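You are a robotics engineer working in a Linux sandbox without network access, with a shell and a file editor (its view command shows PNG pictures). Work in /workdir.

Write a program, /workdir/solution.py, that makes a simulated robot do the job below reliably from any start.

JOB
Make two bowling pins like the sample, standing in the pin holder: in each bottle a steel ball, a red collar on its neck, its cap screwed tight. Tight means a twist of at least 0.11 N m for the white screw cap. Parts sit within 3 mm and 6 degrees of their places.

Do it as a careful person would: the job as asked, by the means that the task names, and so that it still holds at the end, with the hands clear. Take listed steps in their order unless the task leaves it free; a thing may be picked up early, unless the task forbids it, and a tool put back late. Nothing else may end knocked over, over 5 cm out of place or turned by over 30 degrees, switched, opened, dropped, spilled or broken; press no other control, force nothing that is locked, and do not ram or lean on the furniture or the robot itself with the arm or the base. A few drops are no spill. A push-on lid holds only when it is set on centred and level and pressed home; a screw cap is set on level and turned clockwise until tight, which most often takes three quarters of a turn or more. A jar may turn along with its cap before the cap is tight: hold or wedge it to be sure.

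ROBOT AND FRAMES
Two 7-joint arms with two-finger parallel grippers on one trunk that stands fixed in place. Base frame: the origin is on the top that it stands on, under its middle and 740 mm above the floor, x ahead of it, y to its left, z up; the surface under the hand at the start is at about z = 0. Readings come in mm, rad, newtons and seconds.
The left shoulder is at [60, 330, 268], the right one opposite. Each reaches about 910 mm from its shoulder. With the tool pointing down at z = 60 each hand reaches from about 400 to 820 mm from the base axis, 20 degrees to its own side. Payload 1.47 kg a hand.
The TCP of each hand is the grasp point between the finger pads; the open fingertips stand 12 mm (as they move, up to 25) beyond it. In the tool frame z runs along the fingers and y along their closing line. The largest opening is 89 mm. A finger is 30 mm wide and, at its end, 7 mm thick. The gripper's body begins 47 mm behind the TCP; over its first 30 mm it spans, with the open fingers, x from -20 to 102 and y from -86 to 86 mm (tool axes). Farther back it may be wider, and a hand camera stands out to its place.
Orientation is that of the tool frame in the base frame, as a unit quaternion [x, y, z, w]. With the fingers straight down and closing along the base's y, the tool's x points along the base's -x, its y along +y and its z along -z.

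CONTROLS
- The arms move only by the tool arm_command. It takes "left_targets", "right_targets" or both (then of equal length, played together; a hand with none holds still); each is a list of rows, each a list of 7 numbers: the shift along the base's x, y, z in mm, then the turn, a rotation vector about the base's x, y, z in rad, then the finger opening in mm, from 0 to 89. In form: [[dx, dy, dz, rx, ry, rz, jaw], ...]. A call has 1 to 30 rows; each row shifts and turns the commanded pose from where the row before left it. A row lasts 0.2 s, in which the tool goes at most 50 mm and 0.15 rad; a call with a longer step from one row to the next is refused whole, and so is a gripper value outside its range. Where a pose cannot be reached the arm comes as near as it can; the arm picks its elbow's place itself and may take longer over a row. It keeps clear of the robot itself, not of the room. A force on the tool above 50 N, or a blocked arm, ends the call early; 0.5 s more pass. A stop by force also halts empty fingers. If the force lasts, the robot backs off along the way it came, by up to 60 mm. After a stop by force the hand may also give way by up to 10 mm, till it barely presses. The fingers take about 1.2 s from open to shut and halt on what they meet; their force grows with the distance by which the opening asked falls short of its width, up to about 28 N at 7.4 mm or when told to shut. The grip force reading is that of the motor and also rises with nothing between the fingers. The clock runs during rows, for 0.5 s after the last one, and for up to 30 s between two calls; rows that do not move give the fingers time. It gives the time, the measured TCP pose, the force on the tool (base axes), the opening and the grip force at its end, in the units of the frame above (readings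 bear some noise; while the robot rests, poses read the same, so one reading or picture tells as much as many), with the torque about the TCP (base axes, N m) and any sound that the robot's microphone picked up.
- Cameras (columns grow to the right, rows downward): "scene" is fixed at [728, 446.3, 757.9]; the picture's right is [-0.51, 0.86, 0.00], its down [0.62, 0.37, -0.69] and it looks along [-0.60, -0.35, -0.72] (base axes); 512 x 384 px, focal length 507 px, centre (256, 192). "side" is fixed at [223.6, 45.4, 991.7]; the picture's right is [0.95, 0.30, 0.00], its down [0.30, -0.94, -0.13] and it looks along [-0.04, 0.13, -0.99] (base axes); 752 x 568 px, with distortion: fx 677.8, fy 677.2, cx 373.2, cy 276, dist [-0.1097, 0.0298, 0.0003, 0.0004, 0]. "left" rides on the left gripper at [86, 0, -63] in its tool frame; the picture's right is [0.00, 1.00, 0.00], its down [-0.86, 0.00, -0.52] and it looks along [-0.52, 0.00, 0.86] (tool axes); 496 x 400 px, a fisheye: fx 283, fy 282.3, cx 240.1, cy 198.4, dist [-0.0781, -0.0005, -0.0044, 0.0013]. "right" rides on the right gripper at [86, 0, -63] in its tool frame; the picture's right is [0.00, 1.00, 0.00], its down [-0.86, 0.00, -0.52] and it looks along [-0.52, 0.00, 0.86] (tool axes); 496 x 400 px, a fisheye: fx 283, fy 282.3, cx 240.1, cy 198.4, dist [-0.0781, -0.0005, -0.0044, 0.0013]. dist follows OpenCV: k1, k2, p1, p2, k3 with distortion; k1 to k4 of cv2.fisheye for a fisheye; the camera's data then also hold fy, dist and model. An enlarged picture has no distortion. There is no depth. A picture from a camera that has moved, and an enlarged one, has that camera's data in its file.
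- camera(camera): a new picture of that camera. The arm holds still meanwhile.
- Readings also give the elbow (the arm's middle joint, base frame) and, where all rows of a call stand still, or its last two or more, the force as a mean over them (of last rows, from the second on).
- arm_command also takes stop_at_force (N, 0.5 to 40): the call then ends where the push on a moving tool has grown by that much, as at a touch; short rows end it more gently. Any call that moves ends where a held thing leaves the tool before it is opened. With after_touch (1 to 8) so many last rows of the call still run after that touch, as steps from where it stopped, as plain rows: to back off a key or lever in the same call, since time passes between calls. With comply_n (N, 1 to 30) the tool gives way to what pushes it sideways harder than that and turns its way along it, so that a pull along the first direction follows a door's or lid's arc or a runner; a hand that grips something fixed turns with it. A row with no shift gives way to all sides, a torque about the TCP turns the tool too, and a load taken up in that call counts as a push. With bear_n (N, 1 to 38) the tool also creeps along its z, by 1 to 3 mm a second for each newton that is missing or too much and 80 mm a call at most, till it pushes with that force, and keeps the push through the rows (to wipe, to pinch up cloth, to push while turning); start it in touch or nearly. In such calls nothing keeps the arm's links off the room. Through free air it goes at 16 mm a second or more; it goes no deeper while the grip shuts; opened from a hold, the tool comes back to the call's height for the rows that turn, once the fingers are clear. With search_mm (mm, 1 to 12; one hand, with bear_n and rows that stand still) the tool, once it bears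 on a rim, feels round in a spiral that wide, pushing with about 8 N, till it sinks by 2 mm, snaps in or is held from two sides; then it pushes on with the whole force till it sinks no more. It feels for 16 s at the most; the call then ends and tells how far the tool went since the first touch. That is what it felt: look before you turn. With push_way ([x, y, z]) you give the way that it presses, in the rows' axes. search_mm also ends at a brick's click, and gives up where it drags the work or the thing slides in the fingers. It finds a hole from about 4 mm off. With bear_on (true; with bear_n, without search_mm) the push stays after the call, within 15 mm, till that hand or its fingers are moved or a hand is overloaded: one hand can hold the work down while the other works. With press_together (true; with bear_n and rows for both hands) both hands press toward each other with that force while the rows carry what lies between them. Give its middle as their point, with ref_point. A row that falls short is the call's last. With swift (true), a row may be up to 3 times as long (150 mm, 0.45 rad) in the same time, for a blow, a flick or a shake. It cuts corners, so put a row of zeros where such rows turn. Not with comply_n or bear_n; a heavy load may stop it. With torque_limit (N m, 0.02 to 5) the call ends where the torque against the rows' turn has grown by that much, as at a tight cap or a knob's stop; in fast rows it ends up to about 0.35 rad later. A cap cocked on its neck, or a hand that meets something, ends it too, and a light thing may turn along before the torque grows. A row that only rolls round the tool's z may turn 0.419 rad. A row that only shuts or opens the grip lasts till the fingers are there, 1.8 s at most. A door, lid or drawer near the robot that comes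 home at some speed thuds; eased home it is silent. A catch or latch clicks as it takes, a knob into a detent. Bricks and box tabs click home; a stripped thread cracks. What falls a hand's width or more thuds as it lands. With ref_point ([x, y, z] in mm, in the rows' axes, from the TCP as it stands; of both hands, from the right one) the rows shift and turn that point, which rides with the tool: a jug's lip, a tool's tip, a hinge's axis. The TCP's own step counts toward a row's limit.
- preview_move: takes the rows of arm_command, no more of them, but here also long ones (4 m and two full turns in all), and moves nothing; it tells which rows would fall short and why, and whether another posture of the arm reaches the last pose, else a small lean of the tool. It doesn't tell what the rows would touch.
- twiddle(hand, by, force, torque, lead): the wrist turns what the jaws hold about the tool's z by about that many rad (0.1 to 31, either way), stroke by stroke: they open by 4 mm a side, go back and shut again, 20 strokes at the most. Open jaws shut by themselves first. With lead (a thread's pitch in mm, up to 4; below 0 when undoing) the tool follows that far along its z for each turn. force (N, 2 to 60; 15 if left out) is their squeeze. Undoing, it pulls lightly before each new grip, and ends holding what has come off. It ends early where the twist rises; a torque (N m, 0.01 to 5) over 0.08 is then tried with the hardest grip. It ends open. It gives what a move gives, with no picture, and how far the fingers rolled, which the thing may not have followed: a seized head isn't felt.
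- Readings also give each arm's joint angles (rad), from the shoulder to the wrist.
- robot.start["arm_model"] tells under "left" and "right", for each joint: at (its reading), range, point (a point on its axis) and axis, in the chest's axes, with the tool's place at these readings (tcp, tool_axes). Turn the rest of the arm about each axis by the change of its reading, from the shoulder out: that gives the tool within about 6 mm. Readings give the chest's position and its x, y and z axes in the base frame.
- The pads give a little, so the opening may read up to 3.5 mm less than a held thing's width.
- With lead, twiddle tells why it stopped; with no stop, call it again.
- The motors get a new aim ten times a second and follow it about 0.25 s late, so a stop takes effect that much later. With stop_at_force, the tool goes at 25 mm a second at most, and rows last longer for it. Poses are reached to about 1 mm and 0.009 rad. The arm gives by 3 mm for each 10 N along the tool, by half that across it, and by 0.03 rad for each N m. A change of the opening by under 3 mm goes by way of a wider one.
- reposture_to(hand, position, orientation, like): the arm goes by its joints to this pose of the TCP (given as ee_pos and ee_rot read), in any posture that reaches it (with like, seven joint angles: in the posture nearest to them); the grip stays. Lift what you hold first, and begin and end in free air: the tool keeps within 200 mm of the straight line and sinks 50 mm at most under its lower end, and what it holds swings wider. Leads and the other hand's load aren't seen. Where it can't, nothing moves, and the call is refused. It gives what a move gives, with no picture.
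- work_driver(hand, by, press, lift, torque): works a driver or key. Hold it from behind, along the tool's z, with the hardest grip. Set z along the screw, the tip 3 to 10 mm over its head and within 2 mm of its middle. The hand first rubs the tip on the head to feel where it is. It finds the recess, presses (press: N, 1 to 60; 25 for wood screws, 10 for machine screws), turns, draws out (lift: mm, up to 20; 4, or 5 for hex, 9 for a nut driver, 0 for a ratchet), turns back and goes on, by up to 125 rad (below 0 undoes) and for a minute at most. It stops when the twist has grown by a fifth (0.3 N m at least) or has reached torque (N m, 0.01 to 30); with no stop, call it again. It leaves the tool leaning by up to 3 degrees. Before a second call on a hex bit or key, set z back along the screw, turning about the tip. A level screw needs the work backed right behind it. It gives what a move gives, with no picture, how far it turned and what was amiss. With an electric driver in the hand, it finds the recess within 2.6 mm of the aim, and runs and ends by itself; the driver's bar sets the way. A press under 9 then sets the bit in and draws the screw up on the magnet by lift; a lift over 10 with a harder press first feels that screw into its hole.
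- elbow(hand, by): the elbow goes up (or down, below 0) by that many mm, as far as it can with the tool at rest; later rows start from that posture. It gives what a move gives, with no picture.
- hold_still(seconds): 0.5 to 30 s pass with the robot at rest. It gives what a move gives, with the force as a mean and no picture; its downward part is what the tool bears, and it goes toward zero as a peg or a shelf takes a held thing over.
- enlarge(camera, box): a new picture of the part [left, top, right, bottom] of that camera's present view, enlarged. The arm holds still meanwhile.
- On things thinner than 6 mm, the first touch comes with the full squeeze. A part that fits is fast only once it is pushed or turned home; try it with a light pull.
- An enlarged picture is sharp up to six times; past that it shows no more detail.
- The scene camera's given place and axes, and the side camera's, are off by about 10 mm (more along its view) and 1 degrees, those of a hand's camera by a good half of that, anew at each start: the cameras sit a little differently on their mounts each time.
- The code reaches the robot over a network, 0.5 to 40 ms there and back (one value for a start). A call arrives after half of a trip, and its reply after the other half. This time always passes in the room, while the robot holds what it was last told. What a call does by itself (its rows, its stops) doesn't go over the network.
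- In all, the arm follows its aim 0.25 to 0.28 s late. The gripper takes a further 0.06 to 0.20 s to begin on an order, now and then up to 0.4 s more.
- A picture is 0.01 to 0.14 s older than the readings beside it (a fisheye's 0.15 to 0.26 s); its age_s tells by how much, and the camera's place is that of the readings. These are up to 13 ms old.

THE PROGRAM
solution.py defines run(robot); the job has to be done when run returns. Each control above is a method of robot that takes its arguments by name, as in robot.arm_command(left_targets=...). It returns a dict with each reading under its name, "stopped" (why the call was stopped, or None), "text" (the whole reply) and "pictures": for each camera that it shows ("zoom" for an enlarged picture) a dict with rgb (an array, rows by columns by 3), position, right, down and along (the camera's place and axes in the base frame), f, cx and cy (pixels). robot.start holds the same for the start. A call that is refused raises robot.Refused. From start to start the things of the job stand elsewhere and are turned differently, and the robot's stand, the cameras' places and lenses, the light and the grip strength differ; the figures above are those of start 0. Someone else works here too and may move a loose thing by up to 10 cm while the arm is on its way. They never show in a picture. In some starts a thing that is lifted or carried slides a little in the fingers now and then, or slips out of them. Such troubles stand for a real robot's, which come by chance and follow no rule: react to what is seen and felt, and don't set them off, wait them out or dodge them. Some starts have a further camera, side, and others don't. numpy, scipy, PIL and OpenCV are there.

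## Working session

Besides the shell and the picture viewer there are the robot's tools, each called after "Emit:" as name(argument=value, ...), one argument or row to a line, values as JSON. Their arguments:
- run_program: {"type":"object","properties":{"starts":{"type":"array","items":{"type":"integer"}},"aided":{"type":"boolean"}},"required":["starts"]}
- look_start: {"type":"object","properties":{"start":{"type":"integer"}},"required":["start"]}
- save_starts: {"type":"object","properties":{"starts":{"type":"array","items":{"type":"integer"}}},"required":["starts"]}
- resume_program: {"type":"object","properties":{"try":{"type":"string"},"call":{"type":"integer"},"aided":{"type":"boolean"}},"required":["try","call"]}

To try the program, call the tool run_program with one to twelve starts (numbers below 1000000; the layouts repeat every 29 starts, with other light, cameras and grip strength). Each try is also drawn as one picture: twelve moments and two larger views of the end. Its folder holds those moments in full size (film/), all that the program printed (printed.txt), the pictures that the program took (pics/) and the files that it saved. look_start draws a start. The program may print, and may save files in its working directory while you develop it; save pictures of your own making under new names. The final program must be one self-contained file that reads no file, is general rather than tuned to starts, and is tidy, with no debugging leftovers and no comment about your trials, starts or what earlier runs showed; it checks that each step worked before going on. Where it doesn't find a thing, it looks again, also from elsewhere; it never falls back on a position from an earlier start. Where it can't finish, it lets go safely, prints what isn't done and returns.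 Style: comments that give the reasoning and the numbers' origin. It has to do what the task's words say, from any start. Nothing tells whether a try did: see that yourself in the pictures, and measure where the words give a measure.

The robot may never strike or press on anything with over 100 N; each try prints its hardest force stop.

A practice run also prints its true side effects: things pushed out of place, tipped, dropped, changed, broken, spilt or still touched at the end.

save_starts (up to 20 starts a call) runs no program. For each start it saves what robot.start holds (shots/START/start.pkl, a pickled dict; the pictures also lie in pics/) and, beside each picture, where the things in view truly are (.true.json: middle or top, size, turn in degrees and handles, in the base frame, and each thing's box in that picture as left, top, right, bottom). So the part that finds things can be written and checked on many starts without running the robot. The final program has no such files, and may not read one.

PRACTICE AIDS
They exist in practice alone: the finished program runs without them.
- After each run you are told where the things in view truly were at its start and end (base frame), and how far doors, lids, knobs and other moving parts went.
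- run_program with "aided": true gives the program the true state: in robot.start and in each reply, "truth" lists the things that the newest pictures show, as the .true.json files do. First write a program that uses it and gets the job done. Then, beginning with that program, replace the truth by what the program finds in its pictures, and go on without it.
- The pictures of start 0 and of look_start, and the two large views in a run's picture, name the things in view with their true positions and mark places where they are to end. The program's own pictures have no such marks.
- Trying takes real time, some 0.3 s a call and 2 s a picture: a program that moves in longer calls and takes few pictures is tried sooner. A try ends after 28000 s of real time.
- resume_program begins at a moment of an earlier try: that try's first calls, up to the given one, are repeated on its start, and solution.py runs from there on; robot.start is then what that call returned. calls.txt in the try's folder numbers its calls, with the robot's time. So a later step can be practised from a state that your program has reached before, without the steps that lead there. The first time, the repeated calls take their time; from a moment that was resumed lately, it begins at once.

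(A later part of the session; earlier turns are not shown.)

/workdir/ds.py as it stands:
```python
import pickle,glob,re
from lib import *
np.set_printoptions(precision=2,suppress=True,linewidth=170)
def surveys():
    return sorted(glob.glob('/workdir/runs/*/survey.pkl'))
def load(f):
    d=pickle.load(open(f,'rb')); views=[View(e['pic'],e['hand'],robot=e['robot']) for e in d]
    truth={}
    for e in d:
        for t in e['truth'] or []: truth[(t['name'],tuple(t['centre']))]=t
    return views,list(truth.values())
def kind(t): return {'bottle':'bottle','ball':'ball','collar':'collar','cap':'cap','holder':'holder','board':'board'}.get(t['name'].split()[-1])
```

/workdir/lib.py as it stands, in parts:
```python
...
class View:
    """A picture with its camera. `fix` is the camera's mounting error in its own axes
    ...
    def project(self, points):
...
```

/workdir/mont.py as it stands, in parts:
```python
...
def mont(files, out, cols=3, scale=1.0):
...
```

Emit:
run_program(
  starts=[6,8,10,11,14,15,21,22,24,27,28,1],
  aided=true,
)

```text
start 6: the program ran to its end; ended at 43 s after 30 calls; force stops 0; side effects: none; picture: runs/025_start6/film.png
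truly, at the start (base frame, mm): empty white bottle middle [252.0, -44.0, 62.0], turned 141.0 degrees; steel ball middle [296.0, 133.0, 14.0], turned 142.0 degrees; red collar middle [374.0, 256.0, 8.0], turned -143.0 degrees; empty white bottle middle [335.0, 38.0, 62.0], turned 155.0 degrees; steel ball middle [114.0, 13.0, 8.0], turned -159.0 degrees; red collar middle [87.0, 60.0, 5.0], turned 4.0 degrees; white screw cap middle [409.0, 155.0, 10.0], turned -32.0 degrees; white screw cap middle [303.0, 364.0, 15.0], turned -130.0 degrees; red t-shirt middle [298.0, 530.0, 22.0]; pin work board middle [260.0, 110.0, 73.0], turned 90.0 degrees; pin holder middle [220.0, 110.0, 15.0], turned 90.0 degrees; green long-sleeved shirt middle [269.0, -301.0, 26.0]
truly, at the end (base frame, mm): empty white bottle middle [252.0, -44.0, 62.0], turned 141.0 degrees; steel ball middle [296.0, 133.0, 14.0], turned 142.0 degrees; red collar middle [374.0, 256.0, 8.0], turned -143.0 degrees; empty white bottle middle [335.0, 38.0, 62.0], turned 155.0 degrees; steel ball middle [114.0, 13.0, 8.0], turned -159.0 degrees; red collar middle [87.0, 60.0, 5.0], turned 4.0 degrees; white screw cap middle [409.0, 155.0, 10.0], turned -32.0 degrees; white screw cap middle [303.0, 364.0, 15.0], turned -130.0 degrees; pin work board middle [260.0, 110.0, 73.0], turned 90.0 degrees; pin holder middle [220.0, 110.0, 15.0], turned 90.0 degrees; red t-shirt middle [298.0, 530.0, 22.0]; folded t-shirt middle [39.0, 500.0, 31.0], turned 91.0 degrees; folded t-shirt middle [40.0, 508.0, 10.0], turned 89.0 degrees
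19:56:04
19:57:08
no posture ball [296. 133.  14.]
no posture ball [114.  13.   8.]
no posture collar [87. 60.  5.]
{'reposture_to': (17, 49.7), 'camera': (13, 43.6)}
42.8 19:57:45

start 8: the program ran to its end; ended at 47 s after 32 calls; force stops 0; side effects: none; picture: runs/025_start8/film.png
truly, at the start (base frame, mm): empty white bottle middle [471.0, 98.0, 19.0], turned 97.0 degrees; steel ball middle [147.0, 167.0, 8.0], turned -159.0 degrees; red collar middle [447.0, 133.0, 5.0], turned 109.0 degrees; empty white bottle middle [324.0, -22.0, 62.0], turned -174.0 degrees; steel ball middle [296.0, 378.0, 14.0], turned 177.0 degrees; red collar middle [400.0, 262.0, 11.0], turned 152.0 degrees; white screw cap middle [289.0, 429.0, 10.0], turned 113.0 degrees; white screw cap middle [132.0, 191.0, 10.0], turned -112.0 degrees; pin work board middle [310.0, 160.0, 73.0], turned 90.0 degrees; pin holder middle [270.0, 160.0, 15.0], turned 90.0 degrees; red t-shirt middle [348.0, 580.0, 22.0]; green long-sleeved shirt middle [319.0, -251.0, 26.0]; folded t-shirt middle [89.0, 550.0, 31.0], turned 91.0 degrees; folded t-shirt middle [90.0, 558.0, 10.0], turned 89.0 degrees
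truly, at the end (base frame, mm): empty white bottle middle [471.0, 98.0, 19.0], turned 97.0 degrees; steel ball middle [147.0, 167.0, 8.0], turned -159.0 degrees; red collar middle [447.0, 133.0, 5.0], turned 109.0 degrees; empty white bottle middle [324.0, -22.0, 62.0], turned -174.0 degrees; steel ball middle [296.0, 378.0, 14.0], turned 177.0 degrees; red collar middle [400.0, 262.0, 11.0], turned 152.0 degrees; white screw cap middle [289.0, 429.0, 10.0], turned 113.0 degrees; white screw cap middle [132.0, 191.0, 10.0], turned -112.0 degrees; pin work board middle [310.0, 160.0, 73.0], turned 90.0 degrees; pin holder middle [270.0, 160.0, 15.0], turned 90.0 degrees; green long-sleeved shirt middle [319.0, -251.0, 26.0]; red t-shirt middle [348.0, 580.0, 22.0]; folded t-shirt middle [89.0, 550.0, 31.0], turned 91.0 degrees; folded t-shirt middle [90.0, 558.0, 10.0], turned 89.0 degrees
19:56:04
19:57:09
no posture ball [147. 167.   8.]
no posture cap [132. 191.  10.]
{'reposture_to': (18, 52.5), 'camera': (14, 47.1)}
47.2 19:57:52

start 10: the program ran to its end; ended at 56 s after 35 calls; force stops 0; side effects: none; picture: runs/025_start10/film.png
truly, at the start (base frame, mm): empty white bottle middle [363.0, 123.0, 62.0], turned -108.0 degrees; steel ball middle [287.0, 403.0, 14.0], turned -167.0 degrees; red collar middle [466.0, 295.0, 5.0], turned -169.0 degrees; empty white bottle middle [431.0, 53.0, 56.0], turned 81.0 degrees; steel ball middle [349.0, 284.0, 26.0], turned -65.0 degrees; red collar middle [139.0, 135.0, 5.0], turned -175.0 degrees; white screw cap middle [229.0, 371.0, 16.0], turned 18.0 degrees; white screw cap middle [414.0, 192.0, 15.0], turned 70.0 degrees; red t-shirt middle [348.0, 580.0, 22.0]; pin work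 board middle [310.0, 160.0, 73.0], turned 90.0 degrees; pin holder middle [270.0, 160.0, 15.0], turned 90.0 degrees; green long-sleeved shirt middle [319.0, -251.0, 26.0]; folded t-shirt middle [89.0, 550.0, 31.0], turned 91.0 degrees; folded t-shirt middle [90.0, 558.0, 10.0], turned 89.0 degrees
truly, at the end (base frame, mm): empty white bottle middle [363.0, 123.0, 62.0], turned -108.0 degrees; steel ball middle [287.0, 403.0, 14.0], turned -167.0 degrees; red collar middle [466.0, 295.0, 5.0], turned -169.0 degrees; empty white bottle middle [431.0, 53.0, 56.0], turned 81.0 degrees; steel ball middle [349.0, 284.0, 26.0], turned -65.0 degrees; red collar middle [139.0, 135.0, 5.0], turned -175.0 degrees; white screw cap middle [229.0, 371.0, 16.0], turned 18.0 degrees; white screw cap middle [414.0, 192.0, 15.0], turned 70.0 degrees; pin work board middle [310.0, 160.0, 73.0], turned 90.0 degrees; pin holder middle [270.0, 160.0, 15.0], turned 90.0 degrees; red t-shirt middle [348.0, 580.0, 22.0]; folded t-shirt middle [89.0, 550.0, 31.0], turned 91.0 degrees; folded t-shirt middle [90.0, 558.0, 10.0], turned 89.0 degrees
19:56:36
19:57:38
no posture collar [139. 135.   5.]
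{'reposture_to': (20, 57.5), 'camera': (15, 47.0)}
55.4 19:58:30

start 11: the program ran to its end; ended at 48 s after 31 calls; force stops 0; side effects: none; picture: runs/025_start11/film.png
truly, at the start (base frame, mm): empty white bottle middle [297.0, 453.0, 62.0], turned -17.0 degrees; steel ball middle [152.0, 372.0, 8.0], turned 150.0 degrees; red collar middle [343.0, 231.0, 11.0], turned 118.0 degrees; empty white bottle middle [407.0, 147.0, 56.0], turned -24.0 degrees; steel ball middle [112.0, 215.0, 8.0], turned -26.0 degrees; red collar middle [386.0, 412.0, 5.0], turned 20.0 degrees; white screw cap middle [372.0, 56.0, 13.0], turned -56.0 degrees; white screw cap middle [420.0, 319.0, 10.0], turned -43.0 degrees; red t-shirt middle [298.0, 680.0, 22.0]; pin work board middle [260.0, 260.0, 73.0], turned 90.0 degrees; green long-sleeved shirt middle [269.0, -151.0, 26.0]; pin holder middle [220.0, 260.0, 15.0], turned 90.0 degrees
truly, at the end (base frame, mm): empty white bottle middle [297.0, 453.0, 62.0], turned -17.0 degrees; steel ball middle [152.0, 372.0, 8.0], turned 150.0 degrees; red collar middle [343.0, 231.0, 11.0], turned 118.0 degrees; empty white bottle middle [407.0, 147.0, 56.0], turned -24.0 degrees; steel ball middle [112.0, 215.0, 8.0], turned -26.0 degrees; red collar middle [386.0, 412.0, 5.0], turned 20.0 degrees; white screw cap middle [372.0, 56.0, 13.0], turned -56.0 degrees; white screw cap middle [420.0, 319.0, 10.0], turned -43.0 degrees; pin work board middle [260.0, 260.0, 73.0], turned 90.0 degrees; green long-sleeved shirt middle [269.0, -151.0, 26.0]; pin holder middle [220.0, 260.0, 15.0], turned 90.0 degrees; red t-shirt middle [298.0, 680.0, 22.0]; folded t-shirt middle [39.0, 650.0, 31.0], turned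 91.0 degrees; folded t-shirt middle [39.0, 658.0, 10.0], turned 89.0 degrees
19:56:36
19:57:41
no posture ball [152. 372.   8.]
no posture collar [343. 231.  11.]
no posture ball [112. 215.   8.]
{'reposture_to': (18, 48.4), 'camera': (13, 43.9)}
47.8 19:58:16

start 14: the program ran to its end; ended at 67 s after 40 calls; force stops 0; side effects: none; picture: runs/025_start14/film.png
truly, at the start (base frame, mm): empty white bottle middle [374.0, 332.0, 62.0], turned -148.0 degrees; steel ball middle [159.0, 452.0, 8.0], turned -56.0 degrees; red collar middle [275.0, 536.0, 5.0], turned -40.0 degrees; empty white bottle middle [135.0, 155.0, 56.0], turned -85.0 degrees; steel ball middle [165.0, 497.0, 8.0], turned -79.0 degrees; red collar middle [449.0, 358.0, 5.0], turned -78.0 degrees; white screw cap middle [400.0, 187.0, 16.0], turned -103.0 degrees; white screw cap middle [399.0, 249.0, 16.0], turned -141.0 degrees; pin work board middle [310.0, 260.0, 73.0], turned 90.0 degrees; pin holder middle [270.0, 260.0, 15.0], turned 90.0 degrees; green long-sleeved shirt middle [319.0, -151.0, 26.0]; red t-shirt middle [348.0, 680.0, 22.0]
truly, at the end (base frame, mm): empty white bottle middle [374.0, 332.0, 62.0], turned -148.0 degrees; steel ball middle [159.0, 452.0, 8.0], turned -56.0 degrees; red collar middle [275.0, 536.0, 5.0], turned -40.0 degrees; empty white bottle middle [135.0, 155.0, 56.0], turned -85.0 degrees; steel ball middle [165.0, 497.0, 8.0], turned -79.0 degrees; red collar middle [449.0, 358.0, 5.0], turned -78.0 degrees; white screw cap middle [400.0, 187.0, 16.0], turned -103.0 degrees; white screw cap middle [399.0, 249.0, 16.0], turned -141.0 degrees; pin work board middle [310.0, 260.0, 73.0], turned 90.0 degrees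; pin holder middle [270.0, 260.0, 15.0], turned 90.0 degrees; red t-shirt middle [348.0, 680.0, 22.0]; green long-sleeved shirt middle [319.0, -151.0, 26.0]; folded t-shirt middle [89.0, 650.0, 31.0], turned 91.0 degrees; folded t-shirt middle [90.0, 658.0, 10.0], turned 89.0 degrees
19:56:04
19:57:07
no posture bottle [135. 155.  56.]
{'reposture_to': (25, 81.3), 'camera': (15, 45.4)}
66.7 19:58:21

start 15: the program ran to its end; ended at 52 s after 31 calls; force stops 0; side effects: none; picture: runs/025_start15/film.png
truly, at the start (base frame, mm): empty white bottle middle [106.0, 67.0, 56.0], turned 92.0 degrees; steel ball middle [389.0, 32.0, 8.0], turned 152.0 degrees; red collar middle [30.0, 232.0, 5.0], turned 56.0 degrees; empty white bottle middle [103.0, 137.0, 56.0], turned -86.0 degrees; steel ball middle [299.0, 120.0, 14.0], turned -171.0 degrees; red collar middle [234.0, 285.0, 11.0], turned 110.0 degrees; white screw cap middle [350.0, 119.0, 16.0], turned -129.0 degrees; white screw cap middle [320.0, -84.0, 16.0], turned -123.0 degrees; red t-shirt middle [298.0, 530.0, 22.0]; pin work board middle [260.0, 110.0, 73.0], turned 90.0 degrees; pin holder middle [220.0, 110.0, 15.0], turned 90.0 degrees
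truly, at the end (base frame, mm): empty white bottle middle [106.0, 67.0, 56.0], turned 92.0 degrees; steel ball middle [389.0, 32.0, 8.0], turned 152.0 degrees; red collar middle [30.0, 232.0, 5.0], turned 56.0 degrees; empty white bottle middle [103.0, 137.0, 56.0], turned -86.0 degrees; steel ball middle [299.0, 120.0, 14.0], turned -171.0 degrees; red collar middle [234.0, 285.0, 11.0], turned 110.0 degrees; white screw cap middle [350.0, 119.0, 16.0], turned -129.0 degrees; white screw cap middle [320.0, -84.0, 16.0], turned -123.0 degrees; pin work board middle [260.0, 110.0, 73.0], turned 90.0 degrees; pin holder middle [220.0, 110.0, 15.0], turned 90.0 degrees; green long-sleeved shirt middle [269.0, -301.0, 26.0]; red t-shirt middle [298.0, 530.0, 22.0]; folded t-shirt middle [39.0, 500.0, 31.0], turned 91.0 degrees; folded t-shirt middle [39.0, 508.0, 10.0], turned 89.0 degrees
19:56:36
19:57:42
no posture collar [ 30. 232.   5.]
no posture bottle [103. 137.  56.]
no posture ball [299. 120.  14.]
{'reposture_to': (18, 54.7), 'camera': (13, 42.6)}
51.9 19:58:22

start 21: the program ran to its end; ended at 50 s after 32 calls; force stops 0; side effects: none; picture: runs/025_start21/film.png
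truly, at the start (base frame, mm): empty white bottle middle [486.0, 23.0, 19.0], turned 93.0 degrees; steel ball middle [179.0, 169.0, 8.0], turned -160.0 degrees; red collar middle [169.0, 301.0, 5.0], turned 8.0 degrees; empty white bottle middle [369.0, 187.0, 62.0], turned -90.0 degrees; steel ball middle [319.0, 408.0, 14.0], turned 31.0 degrees; red collar middle [201.0, 389.0, 9.0], turned 72.0 degrees; white screw cap middle [435.0, 151.0, 10.0], turned -154.0 degrees; white screw cap middle [370.0, 386.0, 16.0], turned -154.0 degrees; red t-shirt middle [348.0, 580.0, 22.0]; pin work board middle [310.0, 160.0, 73.0], turned 90.0 degrees; pin holder middle [270.0, 160.0, 15.0], turned 90.0 degrees; green long-sleeved shirt middle [319.0, -251.0, 26.0]; folded t-shirt middle [89.0, 550.0, 31.0], turned 91.0 degrees
truly, at the end (base frame, mm): empty white bottle middle [486.0, 23.0, 19.0], turned 93.0 degrees; steel ball middle [179.0, 169.0, 8.0], turned -160.0 degrees; red collar middle [169.0, 301.0, 5.0], turned 8.0 degrees; empty white bottle middle [369.0, 187.0, 62.0], turned -90.0 degrees; steel ball middle [319.0, 408.0, 14.0], turned 31.0 degrees; red collar middle [201.0, 389.0, 9.0], turned 72.0 degrees; white screw cap middle [435.0, 151.0, 10.0], turned -154.0 degrees; white screw cap middle [370.0, 386.0, 16.0], turned -154.0 degrees; pin work board middle [310.0, 160.0, 73.0], turned 90.0 degrees; pin holder middle [270.0, 160.0, 15.0], turned 90.0 degrees; red t-shirt middle [348.0, 580.0, 22.0]; folded t-shirt middle [89.0, 550.0, 31.0], turned 91.0 degrees; folded t-shirt middle [89.0, 558.0, 10.0], turned 89.0 degrees; green long-sleeved shirt middle [319.0, -251.0, 26.0]
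19:57:07
19:58:05
no posture collar [169. 301.   5.]
no posture ball [179. 169.   8.]
{'reposture_to': (18, 52.2), 'camera': (14, 36.7)}
50.1 19:58:45

start 22: the program ran to its end; ended at 65 s after 41 calls; force stops 0; side effects: none; picture: runs/025_start22/film.png
truly, at the start (base frame, mm): empty white bottle middle [386.0, 346.0, 62.0], turned -84.0 degrees; steel ball middle [171.0, 502.0, 8.0], turned -103.0 degrees; red collar middle [423.0, 478.0, 9.0], turned -69.0 degrees; empty white bottle middle [395.0, 72.0, 62.0], turned -1.0 degrees; steel ball middle [186.0, 434.0, 8.0], turned -55.0 degrees; red collar middle [270.0, 535.0, 5.0], turned -128.0 degrees; white screw cap middle [470.0, 278.0, 10.0], turned -157.0 degrees; white screw cap middle [464.0, 150.0, 10.0], turned -62.0 degrees; folded t-shirt middle [89.0, 650.0, 31.0], turned 91.0 degrees; folded t-shirt middle [90.0, 658.0, 10.0], turned 89.0 degrees; green long-sleeved shirt middle [319.0, -151.0, 26.0]; pin work board middle [310.0, 260.0, 73.0], turned 90.0 degrees; red t-shirt middle [348.0, 680.0, 22.0]; pin holder middle [270.0, 260.0, 15.0], turned 90.0 degrees
truly, at the end (base frame, mm): empty white bottle middle [386.0, 346.0, 62.0], turned -84.0 degrees; steel ball middle [171.0, 502.0, 8.0], turned -103.0 degrees; red collar middle [423.0, 478.0, 9.0], turned -69.0 degrees; empty white bottle middle [395.0, 72.0, 62.0], turned -1.0 degrees; steel ball middle [186.0, 434.0, 8.0], turned -55.0 degrees; red collar middle [270.0, 535.0, 5.0], turned -128.0 degrees; white screw cap middle [470.0, 278.0, 10.0], turned -157.0 degrees; white screw cap middle [464.0, 150.0, 10.0], turned -62.0 degrees; pin work board middle [310.0, 260.0, 73.0], turned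 90.0 degrees; pin holder middle [270.0, 260.0, 15.0], turned 90.0 degrees; red t-shirt middle [348.0, 680.0, 22.0]; green long-sleeved shirt middle [319.0, -151.0, 26.0]; folded t-shirt middle [89.0, 650.0, 31.0], turned 91.0 degrees; folded t-shirt middle [90.0, 658.0, 10.0], turned 89.0 degrees
19:57:11
19:58:09
{'reposture_to': (25, 69.1), 'camera': (16, 43.1)}
65.0 19:59:13

start 24: the program ran to its end; ended at 52 s after 34 calls; force stops 0; side effects: none; picture: runs/025_start24/film.png
truly, at the start (base frame, mm): empty white bottle middle [402.0, 82.0, 56.0], turned 87.0 degrees; steel ball middle [383.0, 199.0, 8.0], turned -100.0 degrees; red collar middle [202.0, 313.0, 11.0], turned 125.0 degrees; empty white bottle middle [287.0, -117.0, 62.0], turned -44.0 degrees; steel ball middle [312.0, 236.0, 26.0], turned -56.0 degrees; red collar middle [359.0, 308.0, 11.0], turned 144.0 degrees; white screw cap middle [97.0, 207.0, 10.0], turned 149.0 degrees; white screw cap middle [148.0, 9.0, 13.0], turned 17.0 degrees; red t-shirt middle [298.0, 530.0, 22.0]; folded t-shirt middle [39.0, 500.0, 31.0], turned 91.0 degrees; pin work board middle [260.0, 110.0, 73.0], turned 90.0 degrees; folded t-shirt middle [40.0, 508.0, 10.0], turned 89.0 degrees; pin holder middle [220.0, 110.0, 15.0], turned 90.0 degrees
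truly, at the end (base frame, mm): empty white bottle middle [402.0, 82.0, 56.0], turned 87.0 degrees; steel ball middle [383.0, 199.0, 8.0], turned -100.0 degrees; red collar middle [202.0, 313.0, 11.0], turned 125.0 degrees; empty white bottle middle [287.0, -117.0, 62.0], turned -44.0 degrees; steel ball middle [312.0, 236.0, 26.0], turned -56.0 degrees; red collar middle [359.0, 308.0, 11.0], turned 144.0 degrees; white screw cap middle [97.0, 207.0, 10.0], turned 149.0 degrees; white screw cap middle [148.0, 9.0, 13.0], turned 17.0 degrees; green long-sleeved shirt middle [269.0, -301.0, 26.0]; pin work board middle [260.0, 110.0, 73.0], turned 90.0 degrees; pin holder middle [220.0, 110.0, 15.0], turned 90.0 degrees; red t-shirt middle [298.0, 530.0, 22.0]; folded t-shirt middle [39.0, 500.0, 31.0], turned 91.0 degrees; folded t-shirt middle [40.0, 508.0, 10.0], turned 89.0 degrees
19:57:09
19:58:07
no posture cap [ 97. 207.  10.]
no posture cap [148.   9.  13.]
{'reposture_to': (20, 54.8), 'camera': (14, 40.3)}
52.1 19:58:53

start 27: the program ran to its end; ended at 49 s after 31 calls; force stops 0; side effects: none; picture: runs/025_start27/film.png
truly, at the start (base frame, mm): empty white bottle middle [278.0, 125.0, 62.0], turned 102.0 degrees; steel ball middle [196.0, 228.0, 8.0], turned 166.0 degrees; red collar middle [452.0, 206.0, 5.0], turned -2.0 degrees; empty white bottle middle [355.0, 57.0, 62.0], turned -177.0 degrees; steel ball middle [335.0, 341.0, 14.0], turned -79.0 degrees; red collar middle [458.0, 328.0, 5.0], turned -35.0 degrees; white screw cap middle [420.0, 102.0, 13.0], turned -26.0 degrees; white screw cap middle [97.0, 429.0, 10.0], turned 94.0 degrees; pin work board middle [310.0, 260.0, 73.0], turned 90.0 degrees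; green long-sleeved shirt middle [319.0, -151.0, 26.0]; red t-shirt middle [348.0, 680.0, 22.0]; pin holder middle [270.0, 260.0, 15.0], turned 90.0 degrees; folded t-shirt middle [89.0, 650.0, 31.0], turned 91.0 degrees
truly, at the end (base frame, mm): empty white bottle middle [278.0, 125.0, 62.0], turned 102.0 degrees; steel ball middle [196.0, 228.0, 8.0], turned 166.0 degrees; red collar middle [452.0, 206.0, 5.0], turned -2.0 degrees; empty white bottle middle [355.0, 57.0, 62.0], turned -177.0 degrees; steel ball middle [335.0, 341.0, 14.0], turned -79.0 degrees; red collar middle [458.0, 328.0, 5.0], turned -35.0 degrees; white screw cap middle [420.0, 102.0, 13.0], turned -26.0 degrees; white screw cap middle [97.0, 429.0, 10.0], turned 94.0 degrees; pin work board middle [310.0, 260.0, 73.0], turned 90.0 degrees; pin holder middle [270.0, 260.0, 15.0], turned 90.0 degrees; green long-sleeved shirt middle [319.0, -151.0, 26.0]; red t-shirt middle [348.0, 680.0, 22.0]; folded t-shirt middle [89.0, 650.0, 31.0], turned 91.0 degrees; folded t-shirt middle [89.0, 658.0, 10.0], turned 89.0 degrees
19:57:11
19:58:10
no posture ball [335. 341.  14.]
no posture cap [ 97. 429.  10.]
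no posture ball [196. 228.   8.]
{'reposture_to': (18, 50.0), 'camera': (13, 36.1)}
48.9 19:58:45

start 28: the program ran to its end; ended at 44 s after 30 calls; force stops 0; side effects: none; picture: runs/025_start28/film.png
truly, at the start (base frame, mm): empty white bottle middle [380.0, 169.0, 56.0], turned -90.0 degrees; steel ball middle [388.0, 404.0, 8.0], turned -44.0 degrees; red collar middle [358.0, 485.0, 11.0], turned 124.0 degrees; empty white bottle middle [250.0, 103.0, 62.0], turned 64.0 degrees; steel ball middle [113.0, 192.0, 8.0], turned -90.0 degrees; red collar middle [314.0, 332.0, 11.0], turned 34.0 degrees; white screw cap middle [397.0, 580.0, 10.0], turned -77.0 degrees; white screw cap middle [74.0, 452.0, 10.0], turned 146.0 degrees; green long-sleeved shirt middle [269.0, -101.0, 26.0]; pin work board middle [260.0, 310.0, 73.0], turned 90.0 degrees; pin holder middle [220.0, 310.0, 15.0], turned 90.0 degrees; red t-shirt middle [298.0, 730.0, 22.0]
truly, at the end (base frame, mm): empty white bottle middle [380.0, 169.0, 56.0], turned -90.0 degrees; steel ball middle [388.0, 404.0, 8.0], turned -44.0 degrees; red collar middle [358.0, 485.0, 11.0], turned 124.0 degrees; empty white bottle middle [250.0, 103.0, 62.0], turned 64.0 degrees; steel ball middle [113.0, 192.0, 8.0], turned -90.0 degrees; red collar middle [314.0, 332.0, 11.0], turned 34.0 degrees; white screw cap middle [397.0, 580.0, 10.0], turned -77.0 degrees; white screw cap middle [74.0, 452.0, 10.0], turned 146.0 degrees; pin work board middle [260.0, 310.0, 73.0], turned 90.0 degrees; green long-sleeved shirt middle [269.0, -101.0, 26.0]; pin holder middle [220.0, 310.0, 15.0], turned 90.0 degrees; red t-shirt middle [298.0, 730.0, 22.0]; folded t-shirt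 middle [39.0, 700.0, 31.0], turned 91.0 degrees; folded t-shirt middle [39.0, 708.0, 10.0], turned 89.0 degrees
19:56:33
19:57:38
no posture collar [314. 332.  11.]
no posture cap [ 74. 452.  10.]
no posture ball [113. 192.   8.]
{'reposture_to': (17, 45.7), 'camera': (13, 42.3)}
44.0 19:58:10

start 1: the program ran to its end; ended at 54 s after 35 calls; force stops 0; side effects: none; picture: runs/025_start1/film.png
truly, at the start (base frame, mm): empty white bottle middle [167.0, 115.0, 56.0], turned -161.0 degrees; steel ball middle [390.0, 22.0, 14.0], turned -156.0 degrees; red collar middle [453.0, 99.0, 5.0], turned -51.0 degrees; empty white bottle middle [461.0, 233.0, 56.0], turned 149.0 degrees; steel ball middle [171.0, -7.0, 8.0], turned -75.0 degrees; red collar middle [359.0, 171.0, 11.0], turned -148.0 degrees; white screw cap middle [206.0, 297.0, 15.0], turned -84.0 degrees; white screw cap middle [408.0, 352.0, 16.0], turned -45.0 degrees; red t-shirt middle [348.0, 580.0, 22.0]; pin work board middle [310.0, 160.0, 73.0], turned 90.0 degrees; pin holder middle [270.0, 160.0, 15.0], turned 90.0 degrees; folded t-shirt middle [89.0, 550.0, 31.0], turned 91.0 degrees; folded t-shirt middle [89.0, 558.0, 10.0], turned 89.0 degrees; green long-sleeved shirt middle [319.0, -251.0, 26.0]
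truly, at the end (base frame, mm): empty white bottle middle [167.0, 115.0, 56.0], turned -161.0 degrees; steel ball middle [390.0, 22.0, 14.0], turned -156.0 degrees; red collar middle [453.0, 99.0, 5.0], turned -51.0 degrees; empty white bottle middle [461.0, 233.0, 56.0], turned 149.0 degrees; steel ball middle [171.0, -7.0, 8.0], turned -75.0 degrees; red collar middle [359.0, 171.0, 11.0], turned -148.0 degrees; white screw cap middle [206.0, 297.0, 15.0], turned -84.0 degrees; white screw cap middle [408.0, 352.0, 16.0], turned -45.0 degrees; pin work board middle [310.0, 160.0, 73.0], turned 90.0 degrees; pin holder middle [270.0, 160.0, 15.0], turned 90.0 degrees; green long-sleeved shirt middle [319.0, -251.0, 26.0]; red t-shirt middle [348.0, 580.0, 22.0]; folded t-shirt middle [89.0, 550.0, 31.0], turned 91.0 degrees; folded t-shirt middle [89.0, 558.0, 10.0], turned 89.0 degrees
19:56:04
19:57:10
no posture collar [359. 171.  11.]
{'reposture_to': (20, 61.1), 'camera': (15, 48.1)}
53.6 19:58:02
```

```bash
cd /workdir; cat >> ds.py <<'E'
def closes(f):
    d=pickle.load(open(f.replace('survey','close'),'rb'))
    for e in d: e['view']=View(e['pic'],e['hand'],robot=e['robot'])
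    return d
E
cat > t1.py <<'E'
from ds import *; from mont import mont
ims={}
for f in surveys():
    if '025' not in f: continue
    for e in closes(f):
        v=e['view']; u,w=v.project(e['at']).astype(int); r={'ball':30,'cap':50,'collar':50,'bottle':120}[e['kind']]
        im=cv2.copyMakeBorder(v.rgb[...,::-1],200,200,200,200,0)[w+200-r:w+200+r,u+200-r:u+200+r]
        ims.setdefault(e['kind'],[]).append(cv2.resize(im,(180,180),interpolation=cv2.INTER_CUBIC))
print({k:len(v) for k,v in ims.items()})
mont(ims['ball'][:10]+ims['collar'][:10]+ims['cap'][:10]+ims['bottle'][:20],'v/m.png',10)
E
python3 t1.py
```

```text
{'bottle': 22, 'cap': 19, 'ball': 14, 'collar': 17}
```

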